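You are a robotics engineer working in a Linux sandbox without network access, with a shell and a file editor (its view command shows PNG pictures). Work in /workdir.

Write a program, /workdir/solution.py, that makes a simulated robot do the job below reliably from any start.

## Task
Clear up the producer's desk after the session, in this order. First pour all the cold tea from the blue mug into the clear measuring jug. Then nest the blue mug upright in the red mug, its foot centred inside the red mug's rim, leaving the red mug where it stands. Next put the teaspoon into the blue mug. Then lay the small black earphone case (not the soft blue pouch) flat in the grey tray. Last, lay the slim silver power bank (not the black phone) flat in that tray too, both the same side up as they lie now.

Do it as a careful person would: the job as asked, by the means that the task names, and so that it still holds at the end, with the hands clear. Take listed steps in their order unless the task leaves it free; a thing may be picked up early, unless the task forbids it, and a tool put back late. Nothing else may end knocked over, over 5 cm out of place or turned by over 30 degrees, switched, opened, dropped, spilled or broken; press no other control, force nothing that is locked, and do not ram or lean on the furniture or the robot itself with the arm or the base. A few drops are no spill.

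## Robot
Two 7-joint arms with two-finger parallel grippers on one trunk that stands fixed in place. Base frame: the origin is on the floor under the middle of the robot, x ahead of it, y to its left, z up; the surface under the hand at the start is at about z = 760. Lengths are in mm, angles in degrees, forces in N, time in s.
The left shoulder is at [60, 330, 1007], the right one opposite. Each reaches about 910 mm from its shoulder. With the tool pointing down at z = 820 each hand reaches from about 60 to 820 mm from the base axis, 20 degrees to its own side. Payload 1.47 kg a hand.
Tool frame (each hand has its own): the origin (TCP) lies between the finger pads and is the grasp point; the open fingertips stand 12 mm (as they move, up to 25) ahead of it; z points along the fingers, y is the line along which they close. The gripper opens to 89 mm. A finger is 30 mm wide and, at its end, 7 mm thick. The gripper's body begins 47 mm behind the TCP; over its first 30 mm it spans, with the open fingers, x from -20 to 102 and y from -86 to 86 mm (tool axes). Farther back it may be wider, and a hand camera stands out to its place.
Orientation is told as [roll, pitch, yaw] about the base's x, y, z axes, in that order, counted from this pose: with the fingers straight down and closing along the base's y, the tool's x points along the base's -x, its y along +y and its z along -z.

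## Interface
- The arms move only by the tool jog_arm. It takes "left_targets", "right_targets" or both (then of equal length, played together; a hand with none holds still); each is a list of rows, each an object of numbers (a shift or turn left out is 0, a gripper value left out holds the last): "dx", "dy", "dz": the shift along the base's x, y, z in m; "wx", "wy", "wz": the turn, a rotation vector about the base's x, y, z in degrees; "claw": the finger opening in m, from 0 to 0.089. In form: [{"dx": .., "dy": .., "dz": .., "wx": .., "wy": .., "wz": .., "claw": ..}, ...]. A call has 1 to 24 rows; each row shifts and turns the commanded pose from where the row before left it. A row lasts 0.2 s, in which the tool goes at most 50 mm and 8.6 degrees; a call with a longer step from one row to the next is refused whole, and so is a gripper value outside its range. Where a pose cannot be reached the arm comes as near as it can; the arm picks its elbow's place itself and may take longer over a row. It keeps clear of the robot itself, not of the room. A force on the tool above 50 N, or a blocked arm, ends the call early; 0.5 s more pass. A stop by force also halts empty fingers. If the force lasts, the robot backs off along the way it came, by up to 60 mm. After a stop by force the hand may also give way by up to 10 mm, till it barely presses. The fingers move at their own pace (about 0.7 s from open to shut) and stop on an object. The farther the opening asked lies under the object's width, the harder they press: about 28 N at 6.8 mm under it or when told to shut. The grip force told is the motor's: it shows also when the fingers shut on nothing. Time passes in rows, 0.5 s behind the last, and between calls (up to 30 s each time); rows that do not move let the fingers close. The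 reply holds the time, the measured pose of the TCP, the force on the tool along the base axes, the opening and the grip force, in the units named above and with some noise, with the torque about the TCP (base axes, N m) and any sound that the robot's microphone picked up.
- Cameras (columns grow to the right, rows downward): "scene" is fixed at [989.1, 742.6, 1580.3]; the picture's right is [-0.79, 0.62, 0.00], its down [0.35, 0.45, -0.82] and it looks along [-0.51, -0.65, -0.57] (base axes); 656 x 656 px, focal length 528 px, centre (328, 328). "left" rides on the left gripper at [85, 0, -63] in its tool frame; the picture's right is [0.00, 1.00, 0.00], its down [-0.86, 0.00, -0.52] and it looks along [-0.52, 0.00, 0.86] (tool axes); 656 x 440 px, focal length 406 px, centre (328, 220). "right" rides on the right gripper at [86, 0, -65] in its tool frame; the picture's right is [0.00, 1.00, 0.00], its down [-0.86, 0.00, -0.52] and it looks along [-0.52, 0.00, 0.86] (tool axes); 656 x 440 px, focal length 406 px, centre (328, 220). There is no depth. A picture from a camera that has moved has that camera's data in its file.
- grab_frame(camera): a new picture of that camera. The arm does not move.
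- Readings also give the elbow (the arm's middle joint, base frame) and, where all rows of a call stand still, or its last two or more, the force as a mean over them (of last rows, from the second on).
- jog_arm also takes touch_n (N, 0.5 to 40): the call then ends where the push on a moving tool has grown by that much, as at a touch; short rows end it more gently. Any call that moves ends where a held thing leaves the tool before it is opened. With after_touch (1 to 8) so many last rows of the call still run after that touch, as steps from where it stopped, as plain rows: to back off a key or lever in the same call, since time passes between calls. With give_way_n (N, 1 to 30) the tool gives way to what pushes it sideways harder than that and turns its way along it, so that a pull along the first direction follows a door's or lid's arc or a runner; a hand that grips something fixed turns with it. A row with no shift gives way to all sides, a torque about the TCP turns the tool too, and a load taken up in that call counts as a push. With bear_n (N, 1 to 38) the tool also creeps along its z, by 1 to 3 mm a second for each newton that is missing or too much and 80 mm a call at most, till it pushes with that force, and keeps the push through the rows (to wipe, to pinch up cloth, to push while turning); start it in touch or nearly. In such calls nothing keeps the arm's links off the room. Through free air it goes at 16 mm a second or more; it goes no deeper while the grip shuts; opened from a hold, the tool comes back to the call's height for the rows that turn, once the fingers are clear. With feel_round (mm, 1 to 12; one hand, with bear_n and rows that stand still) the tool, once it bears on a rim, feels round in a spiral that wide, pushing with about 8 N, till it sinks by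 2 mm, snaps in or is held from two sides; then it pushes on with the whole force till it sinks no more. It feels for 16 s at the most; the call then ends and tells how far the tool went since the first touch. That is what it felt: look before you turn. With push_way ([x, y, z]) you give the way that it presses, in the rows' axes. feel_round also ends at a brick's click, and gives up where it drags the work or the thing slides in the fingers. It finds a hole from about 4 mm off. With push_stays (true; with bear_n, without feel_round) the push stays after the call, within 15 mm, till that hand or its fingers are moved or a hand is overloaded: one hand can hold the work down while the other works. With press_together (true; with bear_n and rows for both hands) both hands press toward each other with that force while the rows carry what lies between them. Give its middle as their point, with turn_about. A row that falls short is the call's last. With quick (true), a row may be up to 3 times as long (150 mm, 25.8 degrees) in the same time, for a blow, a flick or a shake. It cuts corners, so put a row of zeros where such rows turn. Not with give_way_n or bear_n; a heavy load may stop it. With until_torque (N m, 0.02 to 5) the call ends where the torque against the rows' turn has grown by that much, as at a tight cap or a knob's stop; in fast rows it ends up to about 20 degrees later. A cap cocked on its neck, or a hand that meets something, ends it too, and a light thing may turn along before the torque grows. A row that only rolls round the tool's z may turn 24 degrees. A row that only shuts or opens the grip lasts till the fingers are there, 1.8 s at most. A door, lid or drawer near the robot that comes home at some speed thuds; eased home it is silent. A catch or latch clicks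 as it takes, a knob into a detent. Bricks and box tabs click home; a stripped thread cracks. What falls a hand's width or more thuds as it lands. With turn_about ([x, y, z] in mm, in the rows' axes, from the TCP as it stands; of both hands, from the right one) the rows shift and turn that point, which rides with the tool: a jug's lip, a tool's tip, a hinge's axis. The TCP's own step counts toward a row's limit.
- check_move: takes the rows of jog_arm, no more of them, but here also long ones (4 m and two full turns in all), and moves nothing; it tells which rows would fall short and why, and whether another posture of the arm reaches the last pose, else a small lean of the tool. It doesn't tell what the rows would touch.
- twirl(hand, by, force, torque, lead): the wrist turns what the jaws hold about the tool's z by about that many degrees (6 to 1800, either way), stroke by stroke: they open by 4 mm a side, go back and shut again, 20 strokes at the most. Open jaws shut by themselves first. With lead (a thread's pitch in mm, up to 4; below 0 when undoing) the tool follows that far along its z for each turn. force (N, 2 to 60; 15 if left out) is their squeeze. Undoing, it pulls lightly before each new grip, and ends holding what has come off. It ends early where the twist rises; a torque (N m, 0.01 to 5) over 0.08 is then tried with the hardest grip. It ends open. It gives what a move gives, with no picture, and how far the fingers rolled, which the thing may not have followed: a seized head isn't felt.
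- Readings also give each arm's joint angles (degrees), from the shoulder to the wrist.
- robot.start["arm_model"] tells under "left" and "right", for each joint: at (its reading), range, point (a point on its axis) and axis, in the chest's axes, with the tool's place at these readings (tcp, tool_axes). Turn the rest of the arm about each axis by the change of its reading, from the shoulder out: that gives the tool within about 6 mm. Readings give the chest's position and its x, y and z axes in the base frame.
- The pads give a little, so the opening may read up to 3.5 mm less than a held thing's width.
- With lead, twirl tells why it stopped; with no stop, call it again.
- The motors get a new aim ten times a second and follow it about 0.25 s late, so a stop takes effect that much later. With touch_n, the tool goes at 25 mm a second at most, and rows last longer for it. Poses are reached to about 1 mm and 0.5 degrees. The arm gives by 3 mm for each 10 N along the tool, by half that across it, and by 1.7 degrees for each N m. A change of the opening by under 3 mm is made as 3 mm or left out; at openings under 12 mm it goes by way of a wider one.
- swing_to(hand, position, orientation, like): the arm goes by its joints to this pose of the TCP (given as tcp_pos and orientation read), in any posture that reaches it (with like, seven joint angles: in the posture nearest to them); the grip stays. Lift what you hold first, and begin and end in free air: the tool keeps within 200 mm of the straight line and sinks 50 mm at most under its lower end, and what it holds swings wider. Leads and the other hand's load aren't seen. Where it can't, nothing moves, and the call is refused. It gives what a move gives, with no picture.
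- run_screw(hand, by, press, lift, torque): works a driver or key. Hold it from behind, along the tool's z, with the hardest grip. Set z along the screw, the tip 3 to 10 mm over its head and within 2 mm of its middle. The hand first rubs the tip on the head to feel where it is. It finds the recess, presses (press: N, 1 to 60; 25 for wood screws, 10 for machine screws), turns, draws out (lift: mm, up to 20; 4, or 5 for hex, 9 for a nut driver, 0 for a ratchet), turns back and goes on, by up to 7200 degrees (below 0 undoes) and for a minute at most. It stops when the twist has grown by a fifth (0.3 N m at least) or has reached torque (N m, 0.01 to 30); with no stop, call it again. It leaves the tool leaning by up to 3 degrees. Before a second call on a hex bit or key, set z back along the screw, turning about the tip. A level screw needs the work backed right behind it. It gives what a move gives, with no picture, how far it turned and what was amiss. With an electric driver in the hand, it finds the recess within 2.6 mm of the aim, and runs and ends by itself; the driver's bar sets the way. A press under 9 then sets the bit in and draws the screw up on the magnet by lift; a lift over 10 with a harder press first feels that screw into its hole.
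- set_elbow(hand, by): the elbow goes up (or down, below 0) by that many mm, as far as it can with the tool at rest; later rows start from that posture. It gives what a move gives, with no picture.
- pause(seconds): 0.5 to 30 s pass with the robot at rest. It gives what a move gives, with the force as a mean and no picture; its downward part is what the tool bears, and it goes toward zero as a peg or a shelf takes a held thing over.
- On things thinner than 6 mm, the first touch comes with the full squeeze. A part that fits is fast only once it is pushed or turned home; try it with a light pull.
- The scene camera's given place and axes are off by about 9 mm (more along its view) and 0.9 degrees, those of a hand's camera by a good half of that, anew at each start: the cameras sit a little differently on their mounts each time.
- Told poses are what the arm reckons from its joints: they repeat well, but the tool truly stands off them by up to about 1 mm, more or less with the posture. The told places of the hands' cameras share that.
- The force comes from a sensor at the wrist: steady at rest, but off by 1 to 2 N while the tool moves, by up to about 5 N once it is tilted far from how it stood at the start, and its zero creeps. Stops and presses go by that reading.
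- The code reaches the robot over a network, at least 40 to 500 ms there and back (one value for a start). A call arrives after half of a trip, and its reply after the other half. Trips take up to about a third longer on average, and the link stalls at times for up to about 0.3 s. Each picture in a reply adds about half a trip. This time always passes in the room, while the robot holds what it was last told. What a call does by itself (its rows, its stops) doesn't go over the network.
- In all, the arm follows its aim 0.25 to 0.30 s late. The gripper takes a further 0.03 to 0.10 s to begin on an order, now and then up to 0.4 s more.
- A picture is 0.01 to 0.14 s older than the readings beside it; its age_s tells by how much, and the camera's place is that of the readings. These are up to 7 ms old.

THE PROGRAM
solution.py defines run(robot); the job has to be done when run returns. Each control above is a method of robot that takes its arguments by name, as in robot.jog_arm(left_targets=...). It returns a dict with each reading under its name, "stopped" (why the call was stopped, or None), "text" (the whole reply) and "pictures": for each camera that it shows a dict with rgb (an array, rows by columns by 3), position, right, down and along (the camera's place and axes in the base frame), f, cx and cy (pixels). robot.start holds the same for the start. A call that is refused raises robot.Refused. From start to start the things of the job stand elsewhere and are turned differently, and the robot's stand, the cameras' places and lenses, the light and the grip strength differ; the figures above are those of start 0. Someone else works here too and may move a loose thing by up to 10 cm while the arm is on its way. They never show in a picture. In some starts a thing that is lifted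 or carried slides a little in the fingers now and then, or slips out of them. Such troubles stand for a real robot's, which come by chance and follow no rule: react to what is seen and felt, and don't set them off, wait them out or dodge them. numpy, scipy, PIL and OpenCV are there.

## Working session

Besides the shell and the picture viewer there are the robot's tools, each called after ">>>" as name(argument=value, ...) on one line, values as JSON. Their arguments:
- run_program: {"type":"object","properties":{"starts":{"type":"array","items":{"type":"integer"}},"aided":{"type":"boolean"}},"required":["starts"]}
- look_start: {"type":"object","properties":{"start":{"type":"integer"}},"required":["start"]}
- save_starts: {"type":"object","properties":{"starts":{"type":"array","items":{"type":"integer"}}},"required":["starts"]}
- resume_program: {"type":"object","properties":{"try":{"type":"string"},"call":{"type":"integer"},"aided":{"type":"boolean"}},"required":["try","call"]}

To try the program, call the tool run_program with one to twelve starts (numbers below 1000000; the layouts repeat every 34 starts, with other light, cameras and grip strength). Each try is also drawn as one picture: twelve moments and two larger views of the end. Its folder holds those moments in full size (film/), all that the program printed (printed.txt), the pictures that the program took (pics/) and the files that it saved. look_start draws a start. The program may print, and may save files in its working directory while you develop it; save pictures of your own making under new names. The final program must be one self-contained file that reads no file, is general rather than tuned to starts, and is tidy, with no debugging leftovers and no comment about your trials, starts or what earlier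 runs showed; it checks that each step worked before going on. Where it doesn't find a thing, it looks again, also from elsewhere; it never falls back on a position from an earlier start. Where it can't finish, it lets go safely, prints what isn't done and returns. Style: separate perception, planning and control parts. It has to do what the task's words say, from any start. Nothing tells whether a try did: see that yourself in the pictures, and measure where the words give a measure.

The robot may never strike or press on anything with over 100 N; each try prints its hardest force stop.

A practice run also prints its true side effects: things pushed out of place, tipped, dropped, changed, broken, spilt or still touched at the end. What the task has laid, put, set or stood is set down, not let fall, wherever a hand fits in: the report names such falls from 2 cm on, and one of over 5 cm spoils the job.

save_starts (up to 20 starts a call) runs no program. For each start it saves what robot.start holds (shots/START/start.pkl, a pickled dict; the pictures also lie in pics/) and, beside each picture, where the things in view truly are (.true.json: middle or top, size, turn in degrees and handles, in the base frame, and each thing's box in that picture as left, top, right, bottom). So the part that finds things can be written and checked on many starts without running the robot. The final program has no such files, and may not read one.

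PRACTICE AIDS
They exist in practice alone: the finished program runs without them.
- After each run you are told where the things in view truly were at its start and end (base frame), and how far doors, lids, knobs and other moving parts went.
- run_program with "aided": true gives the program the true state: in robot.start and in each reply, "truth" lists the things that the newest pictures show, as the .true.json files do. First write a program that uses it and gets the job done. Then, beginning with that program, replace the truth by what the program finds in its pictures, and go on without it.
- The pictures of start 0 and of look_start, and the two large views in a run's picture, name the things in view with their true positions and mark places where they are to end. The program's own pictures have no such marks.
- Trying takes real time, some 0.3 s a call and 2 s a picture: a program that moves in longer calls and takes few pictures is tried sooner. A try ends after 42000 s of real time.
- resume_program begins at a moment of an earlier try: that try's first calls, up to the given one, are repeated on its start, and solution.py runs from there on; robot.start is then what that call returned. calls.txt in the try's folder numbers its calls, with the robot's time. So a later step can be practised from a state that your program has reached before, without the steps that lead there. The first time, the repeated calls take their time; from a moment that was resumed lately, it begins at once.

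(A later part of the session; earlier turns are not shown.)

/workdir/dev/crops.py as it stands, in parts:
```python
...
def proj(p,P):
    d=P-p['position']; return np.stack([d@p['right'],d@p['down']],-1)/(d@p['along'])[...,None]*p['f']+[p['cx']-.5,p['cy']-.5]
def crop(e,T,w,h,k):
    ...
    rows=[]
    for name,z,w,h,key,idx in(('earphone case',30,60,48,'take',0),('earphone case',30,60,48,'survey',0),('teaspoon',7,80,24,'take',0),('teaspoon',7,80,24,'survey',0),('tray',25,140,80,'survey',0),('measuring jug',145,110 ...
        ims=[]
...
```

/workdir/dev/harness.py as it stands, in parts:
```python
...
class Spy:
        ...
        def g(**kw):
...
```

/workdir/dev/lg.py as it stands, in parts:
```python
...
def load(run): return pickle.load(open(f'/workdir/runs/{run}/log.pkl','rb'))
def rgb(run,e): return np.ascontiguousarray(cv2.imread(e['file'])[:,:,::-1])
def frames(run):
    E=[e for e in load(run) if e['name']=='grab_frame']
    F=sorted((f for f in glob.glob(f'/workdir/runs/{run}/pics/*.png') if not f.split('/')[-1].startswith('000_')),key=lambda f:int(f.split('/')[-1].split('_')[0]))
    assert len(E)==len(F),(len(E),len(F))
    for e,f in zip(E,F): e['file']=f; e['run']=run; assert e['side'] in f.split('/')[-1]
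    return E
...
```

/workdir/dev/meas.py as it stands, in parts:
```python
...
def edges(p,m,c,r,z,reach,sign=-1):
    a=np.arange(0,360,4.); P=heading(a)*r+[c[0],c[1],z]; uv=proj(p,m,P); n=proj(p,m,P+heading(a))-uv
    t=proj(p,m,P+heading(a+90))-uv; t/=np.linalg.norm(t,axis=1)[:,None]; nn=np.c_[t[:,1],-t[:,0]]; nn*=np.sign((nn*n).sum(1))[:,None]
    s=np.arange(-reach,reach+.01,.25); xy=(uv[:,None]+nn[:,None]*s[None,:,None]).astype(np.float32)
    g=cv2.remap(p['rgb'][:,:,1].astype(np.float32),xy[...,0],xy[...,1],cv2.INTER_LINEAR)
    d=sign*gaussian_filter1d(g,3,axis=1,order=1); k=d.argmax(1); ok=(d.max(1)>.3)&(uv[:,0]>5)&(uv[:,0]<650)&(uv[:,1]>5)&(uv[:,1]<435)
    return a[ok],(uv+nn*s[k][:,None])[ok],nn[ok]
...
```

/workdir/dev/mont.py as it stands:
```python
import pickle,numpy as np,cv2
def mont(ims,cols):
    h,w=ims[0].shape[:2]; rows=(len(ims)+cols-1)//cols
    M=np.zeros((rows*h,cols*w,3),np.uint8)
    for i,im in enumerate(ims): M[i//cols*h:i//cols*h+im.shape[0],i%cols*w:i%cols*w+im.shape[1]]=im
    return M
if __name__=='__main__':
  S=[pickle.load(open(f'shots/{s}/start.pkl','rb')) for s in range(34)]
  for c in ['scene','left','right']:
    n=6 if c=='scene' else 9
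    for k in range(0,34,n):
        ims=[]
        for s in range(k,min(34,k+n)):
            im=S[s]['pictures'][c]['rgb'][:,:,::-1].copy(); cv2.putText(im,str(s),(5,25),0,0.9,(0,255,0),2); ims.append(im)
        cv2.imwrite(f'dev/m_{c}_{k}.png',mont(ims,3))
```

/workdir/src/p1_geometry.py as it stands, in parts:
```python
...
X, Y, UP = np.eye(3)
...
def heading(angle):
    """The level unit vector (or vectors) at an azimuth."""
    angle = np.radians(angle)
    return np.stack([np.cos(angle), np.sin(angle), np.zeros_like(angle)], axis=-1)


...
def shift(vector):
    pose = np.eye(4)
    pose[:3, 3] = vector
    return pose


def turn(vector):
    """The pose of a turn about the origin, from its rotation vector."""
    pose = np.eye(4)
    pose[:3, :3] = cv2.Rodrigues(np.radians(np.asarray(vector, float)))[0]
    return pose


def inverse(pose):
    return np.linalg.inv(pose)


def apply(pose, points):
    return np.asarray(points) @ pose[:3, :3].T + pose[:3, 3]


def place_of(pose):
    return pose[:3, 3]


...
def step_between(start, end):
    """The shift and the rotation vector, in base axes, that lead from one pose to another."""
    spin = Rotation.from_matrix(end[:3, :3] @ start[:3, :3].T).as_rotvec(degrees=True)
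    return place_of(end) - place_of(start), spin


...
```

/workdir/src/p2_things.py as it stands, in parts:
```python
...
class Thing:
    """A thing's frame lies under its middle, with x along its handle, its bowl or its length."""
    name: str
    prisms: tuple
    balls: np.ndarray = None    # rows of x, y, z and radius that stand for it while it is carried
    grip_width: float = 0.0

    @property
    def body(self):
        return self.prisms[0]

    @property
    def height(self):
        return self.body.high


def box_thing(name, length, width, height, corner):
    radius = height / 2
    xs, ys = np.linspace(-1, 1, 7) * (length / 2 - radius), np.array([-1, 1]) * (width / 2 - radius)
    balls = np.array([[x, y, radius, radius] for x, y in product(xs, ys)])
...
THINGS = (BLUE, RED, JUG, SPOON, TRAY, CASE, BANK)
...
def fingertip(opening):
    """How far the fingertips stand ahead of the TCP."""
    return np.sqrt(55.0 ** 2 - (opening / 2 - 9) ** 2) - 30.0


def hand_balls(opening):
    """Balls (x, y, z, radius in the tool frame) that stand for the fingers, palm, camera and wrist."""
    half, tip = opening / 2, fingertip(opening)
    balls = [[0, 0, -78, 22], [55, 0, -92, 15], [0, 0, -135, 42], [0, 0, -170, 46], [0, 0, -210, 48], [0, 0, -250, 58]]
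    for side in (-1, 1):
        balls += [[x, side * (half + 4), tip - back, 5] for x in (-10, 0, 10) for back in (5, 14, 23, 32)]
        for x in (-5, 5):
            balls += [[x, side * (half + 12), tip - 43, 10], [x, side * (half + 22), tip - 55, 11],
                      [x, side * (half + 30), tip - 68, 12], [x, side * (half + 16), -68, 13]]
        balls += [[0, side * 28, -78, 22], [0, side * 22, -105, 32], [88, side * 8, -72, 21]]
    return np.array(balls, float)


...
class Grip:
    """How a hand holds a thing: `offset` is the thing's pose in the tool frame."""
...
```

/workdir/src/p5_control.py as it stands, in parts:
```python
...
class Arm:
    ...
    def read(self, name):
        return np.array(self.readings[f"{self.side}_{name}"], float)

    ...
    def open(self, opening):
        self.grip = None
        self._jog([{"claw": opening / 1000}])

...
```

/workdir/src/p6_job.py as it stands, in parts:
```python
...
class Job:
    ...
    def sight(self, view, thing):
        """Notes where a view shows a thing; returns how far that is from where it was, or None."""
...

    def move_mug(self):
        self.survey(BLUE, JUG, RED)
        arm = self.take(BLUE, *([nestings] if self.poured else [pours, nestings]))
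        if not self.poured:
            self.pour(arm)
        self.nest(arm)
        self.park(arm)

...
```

View /workdir/dev/v.png

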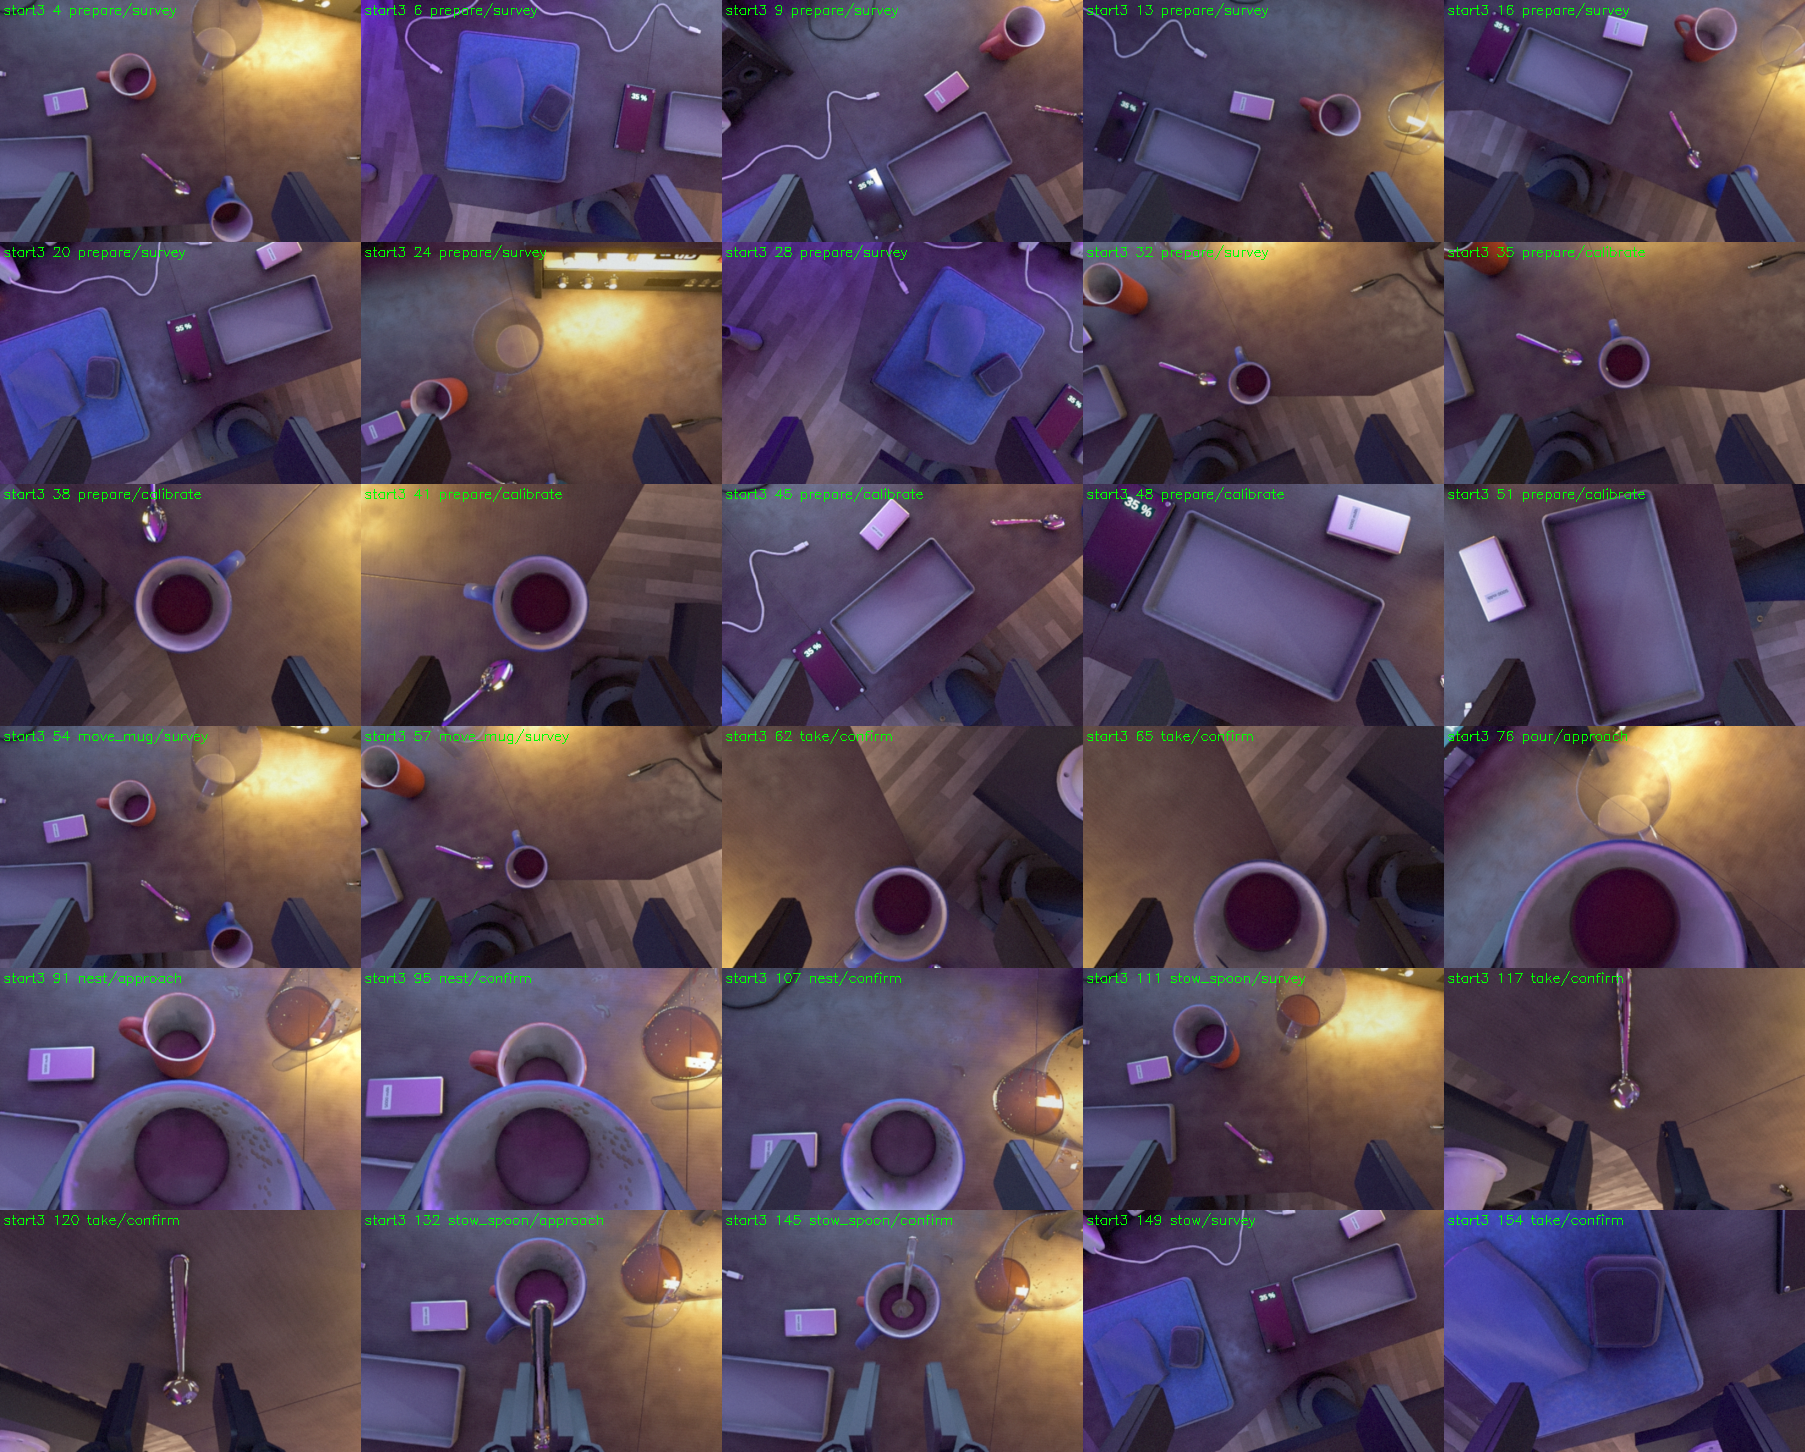

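```bash
cd /workdir && python - <<'E'
import sys; sys.path.insert(0,'dev')
from lg import *
np.set_printoptions(precision=1,suppress=True,linewidth=170)
runs=['009_start0','009_start1']+[f'010_start{s}' for s in range(2,14)]
for r in runs:
  F=frames(r)
  for side in('right','left'):
    ims=[rgb(r,e).astype(np.float32) for e in F if e['side']==side][:4]
    out=[]
    for lo,hi in((5,20),(20,40),(40,80),(80,140),(140,220)):
        v=[]
        for im in ims:
            s=cv2.GaussianBlur(im,(0,0),1.0); g=cv2.Sobel(s,-1,1,0,ksize=1)/2; m=cv2.blur(im,(7,7)); v.append([np.abs(g[...,c][(m[...,c]>lo)&(m[...,c]<hi)]) for c in range(3)])
        out.append([np.median(np.concatenate([x[c] for x in v]))*14.8 if sum(len(x[c]) for x in v)>200 else 0 for c in range(3)])
    print(r[4:],side[0],len(F),round(F[0]['pic']['f']),np.array(out).round().astype(int).tolist(),np.median(ims[0].reshape(-1,3),0))
E
```

```text
start0 r 29 406 [[3, 4, 3], [5, 5, 5], [6, 7, 6], [10, 9, 9], [14, 15, 42]] [80. 59. 59.]
start0 l 29 406 [[5, 5, 5], [6, 5, 6], [6, 6, 6], [11, 11, 8], [10, 16, 14]] [49. 42. 70.]
start1 r 29 406 [[5, 5, 4], [6, 5, 5], [6, 6, 6], [9, 10, 10], [16, 19, 60]] [67. 49. 60.]
start1 l 29 406 [[7, 7, 8], [8, 8, 8], [8, 8, 9], [9, 9, 10], [231, 251, 17]] [50. 40. 66.]
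start2 r 103 406 [[6, 5, 6], [6, 6, 6], [7, 8, 7], [11, 12, 10], [17, 18, 29]] [71. 54. 60.]
start2 l 103 406 [[4, 4, 6], [5, 5, 5], [6, 6, 6], [10, 10, 10], [16, 19, 20]] [43. 34. 78.]
start3 r 38 406 [[6, 6, 7], [7, 7, 7], [7, 7, 7], [11, 13, 10], [11, 14, 19]] [63. 51. 55.]
start3 l 38 406 [[7, 7, 9], [9, 8, 9], [8, 9, 9], [11, 13, 12], [20, 38, 17]] [51. 39. 86.]
start4 r 99 406 [[6, 5, 6], [6, 6, 6], [7, 7, 7], [10, 11, 10], [15, 15, 21]] [68. 52. 50.]
start4 l 99 406 [[7, 7, 8], [8, 8, 8], [8, 9, 9], [10, 18, 11], [21, 28, 21]] [39. 35. 68.]
start5 r 33 406 [[4, 4, 4], [5, 5, 5], [6, 7, 6], [10, 10, 10], [15, 15, 18]] [76. 58. 59.]
start5 l 33 406 [[7, 6, 8], [8, 7, 7], [8, 8, 8], [10, 10, 10], [18, 22, 19]] [46. 42. 81.]
start6 r 35 406 [[5, 5, 6], [6, 6, 6], [7, 7, 7], [11, 13, 10], [16, 17, 24]] [65. 52. 50.]
start6 l 35 406 [[5, 5, 6], [6, 6, 6], [6, 7, 7], [9, 11, 8], [12, 16, 19]] [47. 41. 78.]
start7 r 100 406 [[3, 4, 3], [5, 5, 5], [6, 7, 6], [10, 12, 12], [16, 14, 24]] [65. 48. 47.]
start7 l 100 406 [[7, 7, 8], [8, 8, 8], [8, 9, 9], [9, 9, 11], [16, 21, 14]] [46. 45. 86.]
start8 r 40 406 [[8, 8, 8], [9, 8, 9], [9, 9, 9], [13, 14, 12], [17, 17, 27]] [59. 47. 55.]
start8 l 40 406 [[7, 7, 8], [7, 7, 7], [8, 8, 8], [17, 22, 12], [17, 23, 16]] [38. 28. 65.]
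start9 r 37 406 [[7, 7, 7], [8, 8, 8], [8, 8, 8], [12, 13, 11], [18, 20, 53]] [68. 53. 59.]
start9 l 37 406 [[9, 8, 11], [9, 9, 9], [9, 9, 9], [20, 23, 11], [12, 15, 19]] [39. 33. 70.]
start10 r 39 406 [[4, 3, 4], [4, 4, 4], [5, 6, 6], [10, 11, 8], [15, 17, 27]] [69. 58. 56.]
start10 l 39 406 [[4, 4, 6], [5, 5, 4], [5, 6, 6], [11, 17, 9], [24, 31, 17]] [42. 35. 74.]
start11 r 40 406 [[3, 3, 4], [4, 4, 4], [5, 5, 5], [10, 12, 8], [15, 17, 40]] [64. 53. 48.]
start11 l 40 406 [[4, 4, 5], [5, 5, 4], [5, 6, 6], [6, 6, 8], [20, 31, 12]] [42. 40. 76.]
start12 r 41 406 [[7, 7, 7], [8, 8, 8], [8, 9, 8], [11, 12, 11], [16, 17, 40]] [69. 51. 49.]
start12 l 41 406 [[3, 3, 4], [4, 4, 4], [5, 5, 5], [10, 12, 7], [9, 12, 16]] [38. 36. 75.]
start13 r 37 406 [[4, 4, 4], [4, 4, 4], [5, 6, 5], [8, 10, 8], [15, 17, 27]] [74. 56. 67.]
start13 l 37 406 [[4, 4, 6], [5, 5, 5], [6, 6, 6], [8, 9, 9], [23, 83, 18]] [54. 41. 92.]
```

```bash
cd /workdir && cat > src/p3a_views.py <<'E'

# ======================================================================================
# Perception: pictures, and outlines fitted to them
# ======================================================================================


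class View:
    """A picture from a hand's camera, with the part that the hand and its load hide."""

    def __init__(self, picture, mount, hand, opening, grip):
        self.told = np.eye(4)
        self.told[:3] = np.column_stack([picture[key] for key in ("right", "down", "along", "position")])
        self.camera, self.hand, self.grip = self.told @ mount, hand, grip
        self.focal, self.centre = picture["f"], np.array([picture["cx"], picture["cy"]]) - 0.5
        self.rgb = cv2.GaussianBlur(picture["rgb"].astype(np.float32), (0, 0), 0.9)
        tones = np.log(self.rgb + 60)
        self.tones = tones / np.median(np.abs(np.gradient(tones, axis=1)))      # their slopes are in units of the grain
        self.past_hand = self._unhidden([hand @ shift([0, side * opening / 2, fingertip(opening)])
                                         for side in (-1, 1)], [FINGER_HULL * [1, side, 1] for side in (-1, 1)])
        self.free = self.past_hand
        if grip:
            self.free = self.free * self._unhidden([hand @ grip.offset], [grip.thing.hull])

    def _unhidden(self, poses, hulls):
        mask = np.zeros(self.rgb.shape[:2], np.uint8)
        mask[3:-3, 3:-3] = 1
        for pose, hull in zip(poses, hulls):
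            corners = self.project(apply(pose, hull)).clip(-5000, 5000).astype(np.int32)
            cv2.fillConvexPoly(mask, cv2.convexHull(corners), 0)
        return cv2.erode(mask, np.ones((7, 7), np.uint8), borderValue=1).astype(np.float32)

    def project(self, points, camera=None):
        local = apply(inverse(self.camera if camera is None else camera), points)
        return self.focal * local[..., :2] / np.maximum(local[..., 2:], 10.0) + self.centre

    def scale_at(self, point):
        """Pixels to the millimetre."""
        return self.focal / max(apply(inverse(self.camera), point)[2], 10.0)

    def on_level(self, pixels, height):
        rays = np.column_stack([(pixels - self.centre) / self.focal, np.ones(len(pixels))]) @ self.camera[:3, :3].T
        return place_of(self.camera) + rays * (height - self.camera[2, 3]) / np.minimum(rays[:, 2:], -0.2)

    def colours(self, points):
        """The colours at those of the points that are in sight."""
        pixels = self.project(points).reshape(1, -1, 2)
        return sample(self.rgb, pixels)[sample(self.free, pixels) > 0.5]


def sample(image, pixels):
    return cv2.remap(image, pixels.astype(np.float32), None, cv2.INTER_LINEAR)


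# ---------------------------------------------------------------- cues: how a profile across an outline shows it

PROFILE_STEP = 0.5              # pixels


def slope(profile):
    return np.gradient(profile, PROFILE_STEP, axis=1)


def any_edge(profile, _):
    return np.sqrt(np.mean(slope(profile) ** 2, axis=-1))


def light_inside(profile, _):
    """White against a colour shows best in green."""
    return -slope(profile[..., 1])


def dark_inside(profile, _):
    return slope(profile[..., 1])


def light_ridge(profile, scale):
    """A line of about 3 mm that is lighter than both its sides."""
    rise = slope(profile.mean(-1))
    half = max(round(1.7 * scale / PROFILE_STEP), 3)
    return np.minimum(np.roll(rise, half, axis=1), -np.roll(rise, -half, axis=1))


@dataclass(frozen=True, eq=False)
class Outline:
    """Points along an edge of a thing, in its frame, with the outward normals."""
    points: np.ndarray
    normals: np.ndarray
    cue: object = any_edge

    @property
    def tangents(self):
        return np.cross(UP, self.normals)

    def part(self, chosen):
        return Outline(self.points[chosen], self.normals[chosen], self.cue)


def polygon(corners, height, cue=any_edge, spacing=3.0):
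    """The outline through corners that run anticlockwise."""
    corners = np.vstack([corners, corners[:1]])
    marks = np.concatenate([[0], np.cumsum(np.linalg.norm(np.diff(corners, axis=0), axis=1))])
    spots = np.linspace(0, marks[-1], 2 * round(marks[-1] / spacing / 2), endpoint=False)

    def at(spots):
        return np.column_stack([np.interp(spots % marks[-1], marks, column) for column in corners.T] + [0 * spots])

    normals = np.cross(at(spots + 0.5) - at(spots - 0.5), UP)
    return Outline(at(spots) + height * UP, normals / np.linalg.norm(normals, axis=1, keepdims=True), cue)


def rounded_box(length, width, corner, height, cue=any_edge):
    angles = np.arange(2.5, 360, 5)
    directions = heading(angles)[:, :2]
    return polygon(np.sign(directions) * (np.array([length, width]) / 2 - corner) + corner * directions, height, cue)


def circle(radius, height, cue=any_edge):
    return rounded_box(2 * radius, 2 * radius, radius, height, cue)


class Trace:
    """How strongly a view shows an outline at each distance across where a pose puts it."""

    def __init__(self, view, outline, pose, reach, mask=None):
        pixels = view.project(apply(pose, outline.points))
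        along = view.project(apply(pose, outline.points + outline.tangents)) - pixels
        outward = view.project(apply(pose, outline.points + outline.normals)) - pixels
        along /= np.linalg.norm(along, axis=1, keepdims=True) + 1e-9
        across = along[:, ::-1] * [1, -1]
        across *= np.sign(np.sum(across * outward, axis=1, keepdims=True))
        self.view, self.outline, self.pixels, self.across = view, outline, pixels, across
        self.offsets = np.arange(-reach - 8, reach + 8.1, PROFILE_STEP)
        spots = pixels[:, None] + self.offsets[:, None] * across[:, None]
        profile = np.mean([sample(view.tones, spots + step * along[:, None]) for step in (-2, -1, 0, 1, 2)], axis=0)
        self.free = sample(view.free if mask is None else mask, spots) > 0.99
        self.strength = np.maximum(outline.cue(profile, view.scale_at(apply(pose, outline.points.mean(0)))), 0)
        peaks = (self.strength >= np.roll(self.strength, 1, axis=1)) & (self.strength > np.roll(self.strength, -1, axis=1))
        self.peaks = peaks * self.free * self.strength ** 2 / (self.strength ** 2 + 4.0 ** 2)

    def offsets_of(self, pixels):
        return np.sum((pixels - self.pixels) * self.across, axis=1)

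    def pull(self, at, spread):
        """Where the edges near the offsets `at` draw each point, and how hard."""
        weights = self.peaks * np.sqrt(self.strength) * np.exp(-0.5 * ((self.offsets - at[:, None]) / spread) ** 2)
        total = weights.sum(axis=1) + 1e-9
        return weights @ self.offsets / total, total / (total + 1.0)

    @property
    def in_sight(self):
        return self.free[:, np.abs(self.offsets) <= 2].all(axis=1)

    @property
    def support(self):
        """For each point, from 0 to 1, how well an edge bears it out."""
        return (self.peaks * np.exp(-0.5 * (self.offsets / 1.2) ** 2)).max(axis=1)


def settle(traces, predict, stiffness, spread):
    """The parameters at which the pixels that `predict` gives lie best on the traces' edges."""
    def offsets(values):
        return np.concatenate([trace.offsets_of(pixels) for trace, pixels in zip(traces, predict(values))])

    values = np.zeros(len(stiffness))
    jacobian = np.column_stack([(offsets(0.01 * unit) - offsets(values)) / 0.01 for unit in np.eye(len(values))])
    cuts = np.cumsum([len(trace.pixels) for trace in traces])[:-1]
    for width in np.repeat(np.geomspace(spread, 1.2, 4), 3):
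        pulls = [trace.pull(at, width) for trace, at in zip(traces, np.split(jacobian @ values, cuts))]
        targets, weights = map(np.concatenate, zip(*pulls))
        weighted = jacobian.T * weights
        values = np.linalg.solve(weighted @ jacobian + np.diag(stiffness), weighted @ targets)
    return values


def nudged(pose, values, freedom):
    """The pose moved in its own frame, by values for the chosen ones of three shifts and three turns."""
    change = np.zeros(6)
    change[list(freedom)] = values
    return pose @ shift(change[:3]) @ turn(change[3:])


def fit(view, outlines, pose, freedom, slack, mask=None):
    """The pose near a given one, `slack` off at most, at which the outlines lie on the picture's edges."""
    for spread in (max(slack * view.scale_at(place_of(pose)) / 2, 1.5), 1.5):
        traces = [Trace(view, outline, pose, 3 * spread, mask) for outline in outlines]
        values = settle(traces, lambda values: [view.project(apply(nudged(pose, values, freedom), outline.points))
                                                for outline in outlines], np.full(len(freedom), 0.05), spread)
        pose = nudged(pose, values, freedom)
    return pose
E
python - <<'E'
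import re
s=open('/workdir/src/p2_things.py').read()
s=s.replace('''    @property
    def height(self):
        return self.body.high
''','''    @property
    def height(self):
        return self.body.high

    @property
    def hull(self):
        """Points that span what the thing hides while it is held."""
        directions = heading(np.arange(5, 360, 10))
        body = self.body
        plan = np.sign(directions) * [body.length / 2 - body.corner, body.width / 2 - body.corner, 0]
        return np.vstack([plan + (body.corner + 1) * directions + z * UP for z in (0, body.high)])
''')
s=s.replace('''def hand_balls(opening):''','''FINGER_HULL = np.array([[x, y, z] for x in (-16, 16) for y, z in ((-1, 1), (9, 1), (-1, -55), (30, -55))], float)


def hand_balls(opening):''')
open('/workdir/src/p2_things.py','w').write(s)
E
cat > dev/pv.py <<'E'
import sys,glob,os,time; sys.path.insert(0,'/workdir/dev')
from lg import *
for f in sorted(glob.glob('/workdir/src/p[123]*.py')): exec(compile(open(f).read(),f,'exec'))
np.set_printoptions(precision=2,suppress=True,linewidth=170)
BYNAME={t.name:t for t in THINGS}
RUNS=['009_start0','009_start1']+[f'010_start{s}' for s in range(2,14)]
MOUNTS=pickle.load(open('/workdir/dev/mounts.pkl','rb')) if os.path.exists('/workdir/dev/mounts.pkl') else {}
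def view_of(e,cal=True):
    g=e['grip'] and Grip(BYNAME[e['grip'][0]],e['grip'][1])
    return View(dict(e['pic'],rgb=rgb(e['run'],e)),MOUNTS.get((e['run'],e['side']),np.eye(4)) if cal else np.eye(4),e['hand'],e['opening'],g)
def disp(v,g=.65): return np.ascontiguousarray((255*(v.rgb[:,:,::-1]/255.)**g).astype(np.uint8))
def draw(im,v,pose,outlines,col=(0,255,0),k=1):
    for o in outlines:
        for p in v.project(apply(pose,o.points)):
            if np.abs(p).max()<3000: cv2.circle(im,tuple(np.round(((p+.5)*k-.5)*16).astype(int)),8,col,-1,cv2.LINE_AA,4)
def some(run,cap=45): return frames(run)[:cap]
E
python - <<'E'
exec(open('/workdir/dev/pv.py').read())
F=frames('010_start3'); ims=[]
for n in (4,62,76,95,117,132,154,*[e['n'] for e in F[-6:-1]]):
    e=[e for e in F if e['n']==n][0]; t=time.time(); v=view_of(e); im=disp(v); im[v.free<.5]=im[v.free<.5]*.6+np.array([0,60,0]); ims.append(cv2.resize(im,None,fx=.5,fy=.5))
print(time.time()-t); cv2.imwrite('/workdir/dev/v.png',mont(ims,4))
E
```

```text
0.032634735107421875
```

View /workdir/dev/v.png

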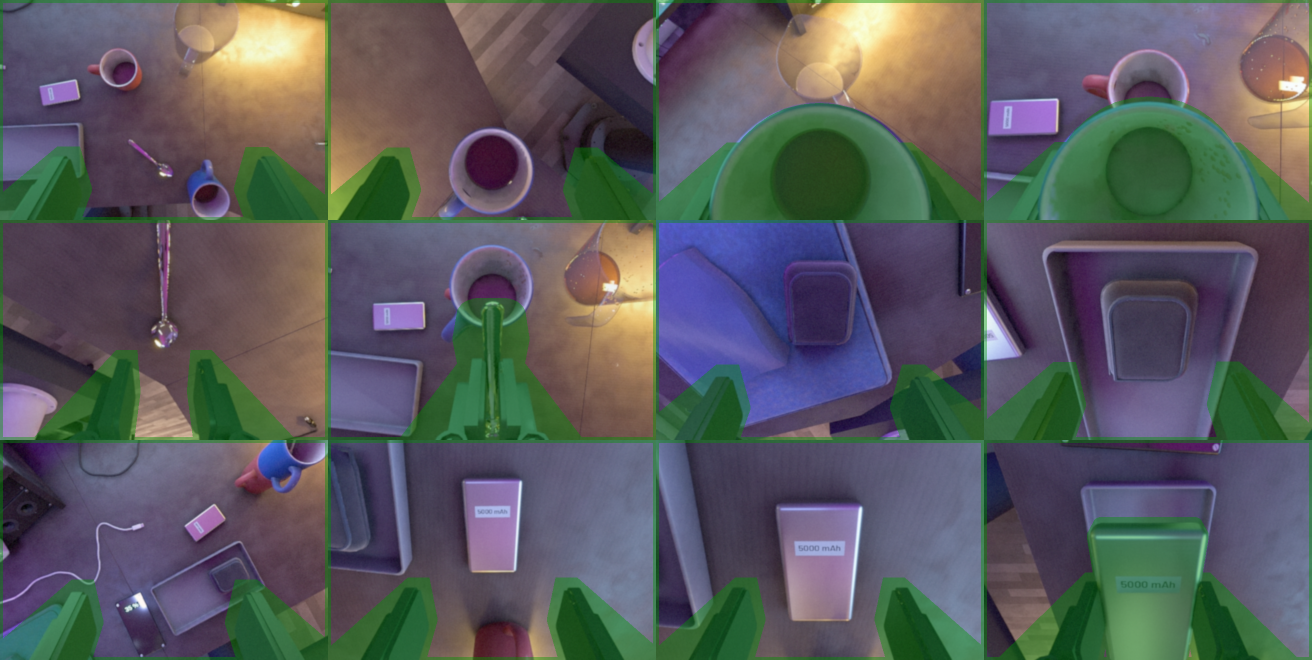

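```bash
cd /workdir && sed -i 's/^FINGER_HULL = .*/FINGER_HULL = np.array([[side * x, y, z] for side in (-1, 1)\n                        for x, y, z in ((11, 0, 0), (11, 6, 0), (15, 0, -55), (15, 26, -55))], float)/' src/p2_things.py && cat > dev/truecal.py <<'E'
exec(open('/workdir/dev/pv.py').read())
OL={'blue mug':[circle(38.4,95,light_inside)],'red mug':[circle(38.4,95,light_inside)],'tray':[rounded_box(246,126,8,25,light_ridge)],'power bank':[rounded_box(94,49,3,11,light_inside)]}
def truecal(run,side):
    items=[]
    for e in some(run):
        if e['side']!=side or e['grip']: continue
        v=view_of(e,False)
        for n,(p,tl) in e['known'].items():
            if n in OL and n in e['true'] and tl==0 and p[2,3]<761: items+=[(v,o,p) for o in OL[n]]
    M=np.eye(4)
    for spread in (8,4,2,1.5):
        for v,_,_ in items: v.camera=v.told@M
        tr=[Trace(v,o,p,3*spread) for v,o,p in items]
        x=settle(tr,lambda x:[v.project(apply(p,o.points),nudged(v.camera,x,range(6))) for v,o,p in items],np.full(6,.1),spread)
        M=nudged(M,x,range(6))
    sup=np.concatenate([t.support[t.in_sight] for t in tr]).mean()
    print(run,side,len(items),M[:3,3],step_between(np.eye(4),M)[1],round(sup,2)); return M
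if __name__=='__main__':
  for run in sys.argv[1:] or RUNS:
    for side in('right','left'): MOUNTS[run,side]=truecal(run,side)
  pickle.dump(MOUNTS,open('/workdir/dev/mounts.pkl','wb'))
E
python dev/truecal.py
```

```text
009_start0 right 43 [ 2.37 -2.89  5.99] [-0.56 -0.44 -0.29] 0.6
009_start0 left 35 [ -2.76   0.77 -15.75] [ 0.15 -0.14 -0.25] 0.58
009_start1 right 43 [-2.93  3.34 -5.08] [-0.44  0.14 -0.2 ] 0.58
009_start1 left 35 [-1.12  5.09 -7.51] [ 0.26  0.43 -0.45] 0.61
010_start2 right 87 [-2.69  6.72  0.51] [-0.67  0.27 -0.14] 0.59
010_start2 left 58 [2.35 9.85 6.77] [-0.05 -0.43 -0.15] 0.63
010_start3 right 71 [ 0.75 -1.14  6.86] [-0.56 -0.2   0.07] 0.6
010_start3 left 43 [-2.    0.61  4.94] [ 0.19  0.4  -0.08] 0.59
010_start4 right 85 [ 1.35 -1.22 -1.55] [-0.3  -0.62 -0.31] 0.53
010_start4 left 56 [ 1.65 -2.12 -5.06] [ 0.01 -0.47  0.41] 0.65
010_start5 right 47 [-0.97 -0.3   7.63] [-0.66 -0.45  0.02] 0.61
010_start5 left 46 [  3.37   2.9  -10.59] [-0.42 -0.44  0.35] 0.6
010_start6 right 54 [-1.53  1.35 -3.61] [-0.75 -0.19 -0.23] 0.62
010_start6 left 46 [ -0.75  -1.55 -11.79] [-0.23 -0.15 -0.03] 0.65
010_start7 right 83 [-6.33  3.24 -1.42] [-0.08 -0.33 -0.38] 0.65
010_start7 left 56 [ 7.39  7.03 -0.  ] [0.42 0.2  0.02] 0.66
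010_start8 right 77 [ 1.99  2.18 -8.12] [ 0.41 -0.24  0.53] 0.67
010_start8 left 43 [  2.05   4.07 -10.2 ] [-0.4  -0.2   0.43] 0.58
010_start9 right 46 [-2.06  0.07 -3.67] [ 0.22 -0.35 -0.53] 0.61
010_start9 left 58 [-1.29 -7.56 -1.77] [-0.15 -0.23 -0.43] 0.62
010_start10 right 74 [-2.02 -2.32 -7.42] [ 0.16 -0.33 -0.43] 0.65
010_start10 left 43 [4.93 1.47 5.65] [ 0.11  0.1  -0.27] 0.61
010_start11 right 54 [-1.39  1.66 -2.52] [ 0.12 -0.28  0.38] 0.59
010_start11 left 58 [ 4.14  1.01 -7.81] [ 0.28 -0.28  0.49] 0.65
010_start12 right 67 [ 3.72 -3.73  0.4 ] [-0.64  0.2  -0.41] 0.6
010_start12 left 50 [-11.18   4.72   6.98] [-0.22  0.52  0.45] 0.68
010_start13 right 70 [-0.42 -0.12 -4.25] [-0.5  -0.2   0.32] 0.68
010_start13 left 39 [ 0.61 -3.77 -0.42] [-0.78  0.68  0.22] 0.74
```

```bash
cd /workdir && cat > dev/t.py <<'E'
exec(open('/workdir/dev/truecal.py').read().split("if __name__")[0])
for run in RUNS[::2]:
  for side in('right','left'):
    items=[]
    for e in some(run):
        if e['side']!=side or e['grip']: continue
        v=view_of(e)
        for n,(p,tl) in e['known'].items():
            if n in OL and n in e['true'] and tl==0 and p[2,3]<761: items+=[(v,o,p) for o in OL[n]]
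    tr=[Trace(v,o,p,6) for v,o,p in items]
    def pr(x):
        out=[]
        for v,o,p in items:
            u=(v.project(apply(p,o.points),nudged(v.camera,x[:6],range(6)))-v.centre)/v.focal
            out.append(u*(1+x[6]/100+x[7]/100*(u**2).sum(1,keepdims=True))*v.focal+v.centre)
        return out
    print(run,side,settle(tr,pr,np.full(8,.1),2))
E
python dev/t.py
```

```text
009_start0 right [-0.58 -0.14  2.77 -0.03  0.15 -0.01 -1.   -0.04]
009_start0 left [-0.04  0.33  0.11  0.05  0.01  0.02  0.01  0.05]
010_start2 right [-1.58  0.09  5.49 -0.    0.19  0.01 -1.23 -0.39]
010_start2 left [ 0.69  0.42  8.18  0.05 -0.09 -0.02 -2.16  0.57]
010_start4 right [ 2.61  1.34  8.5   0.11 -0.3   0.05 -2.69  2.8 ]
010_start4 left [ 0.77 -0.8   6.64 -0.09 -0.11 -0.01 -1.26 -1.  ]
010_start6 right [-0.17  0.19  2.3   0.01  0.05  0.   -0.7   0.13]
010_start6 left [-0.05  0.01 -1.13  0.    0.03 -0.    0.38 -0.  ]
010_start8 right [ 0.06  0.07 -0.52  0.01 -0.01 -0.    0.15  0.01]
010_start8 left [-0.74 -1.14  3.11 -0.15  0.05 -0.01 -0.86  0.  ]
010_start10 right [ 0.05  0.13  0.81  0.02  0.01 -0.   -0.24  0.05]
010_start10 left [ 0.45 -0.31  1.69 -0.04 -0.09 -0.01 -0.71  0.  ]
010_start12 right [ 0.42  0.18 -0.73  0.04 -0.11 -0.01 -0.16  1.47]
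010_start12 left [ 0.19 -0.2   1.88 -0.02 -0.04 -0.01 -0.69  0.  ]
```

```bash
cd /workdir && cat > dev/mean.py <<'E'
exec(open('/workdir/dev/pv.py').read())
# mean rectified look and mean edge energy of each thing, at a level
SPEC=[('earphone case',30,60,50),('power bank',12,60,40),('teaspoon',8,80,30),('measuring jug',145,115,80),('measuring jug',3,115,80),('blue mug',95,85,50),('red mug',95,85,50),('tray',25,140,80)]
acc={}
for run in RUNS:
    for e in some(run):
        v=None
        for i,(n,z,w,h) in enumerate(SPEC):
            if n not in e['true'] or e['true'][n][1] or (e['grip'] and e['grip'][0]==n): continue
            p=e['true'][n][0]
            if p[2,3]>800: continue
            if n=='measuring jug' and ('nest' in e['stack'] or not {'prepare','move_mug'}&set(e['stack'])): continue
            v=v or view_of(e); c=apply(p,z*UP); ray=c-place_of(v.camera)
            if -ray[2]/np.linalg.norm(ray)<.85: continue
            k=220/w; u,vv=np.meshgrid(np.arange(-220,220)/k,np.arange(round(h*k),-round(h*k),-1)/k)
            px=v.project(apply(p,np.stack([u,vv,0*u+z],-1))); m=sample(v.free,px)>.99
            if m.mean()<.7: continue
            gy,gx=np.gradient(v.tones,axis=(0,1)); en=(gx**2+gy**2).mean(-1); en=en/(en+16)
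            a=acc.setdefault(i,[0,0,0,0]); a[0]=a[0]+sample(v.rgb,px)*m[...,None]; a[1]=a[1]+sample(en,px)*m; a[2]=a[2]+m; a[3]+=1
ims=[]
for i,(n,z,w,h) in enumerate(SPEC):
    a=acc[i]; c=(255*(a[0]/a[2][...,None]/255)**.65)[:,:,::-1].astype(np.uint8); g=cv2.cvtColor((255*a[1]/a[2]).astype(np.uint8),cv2.COLOR_GRAY2BGR)
    im=np.zeros((370,880,3),np.uint8); im[:len(c)]=np.hstack([c,g]); k=220/w
    for x in range(-w//10*10,w,10): cv2.line(im,(int(660+x*k),len(c)//2-3),(int(660+x*k),len(c)//2+3),(0,255,0))
    for y in range(-h//10*10,h,10): cv2.line(im,(657,int(len(c)/2-y*k)),(663,int(len(c)/2-y*k)),(0,255,0))
    cv2.putText(im,f'{n} z{z} n{a[3]}',(3,14),0,.5,(0,255,0)); ims.append(im)
cv2.imwrite('/workdir/dev/v.png',mont(ims,2))
E
python dev/mean.py
```

```text
(no output)
```

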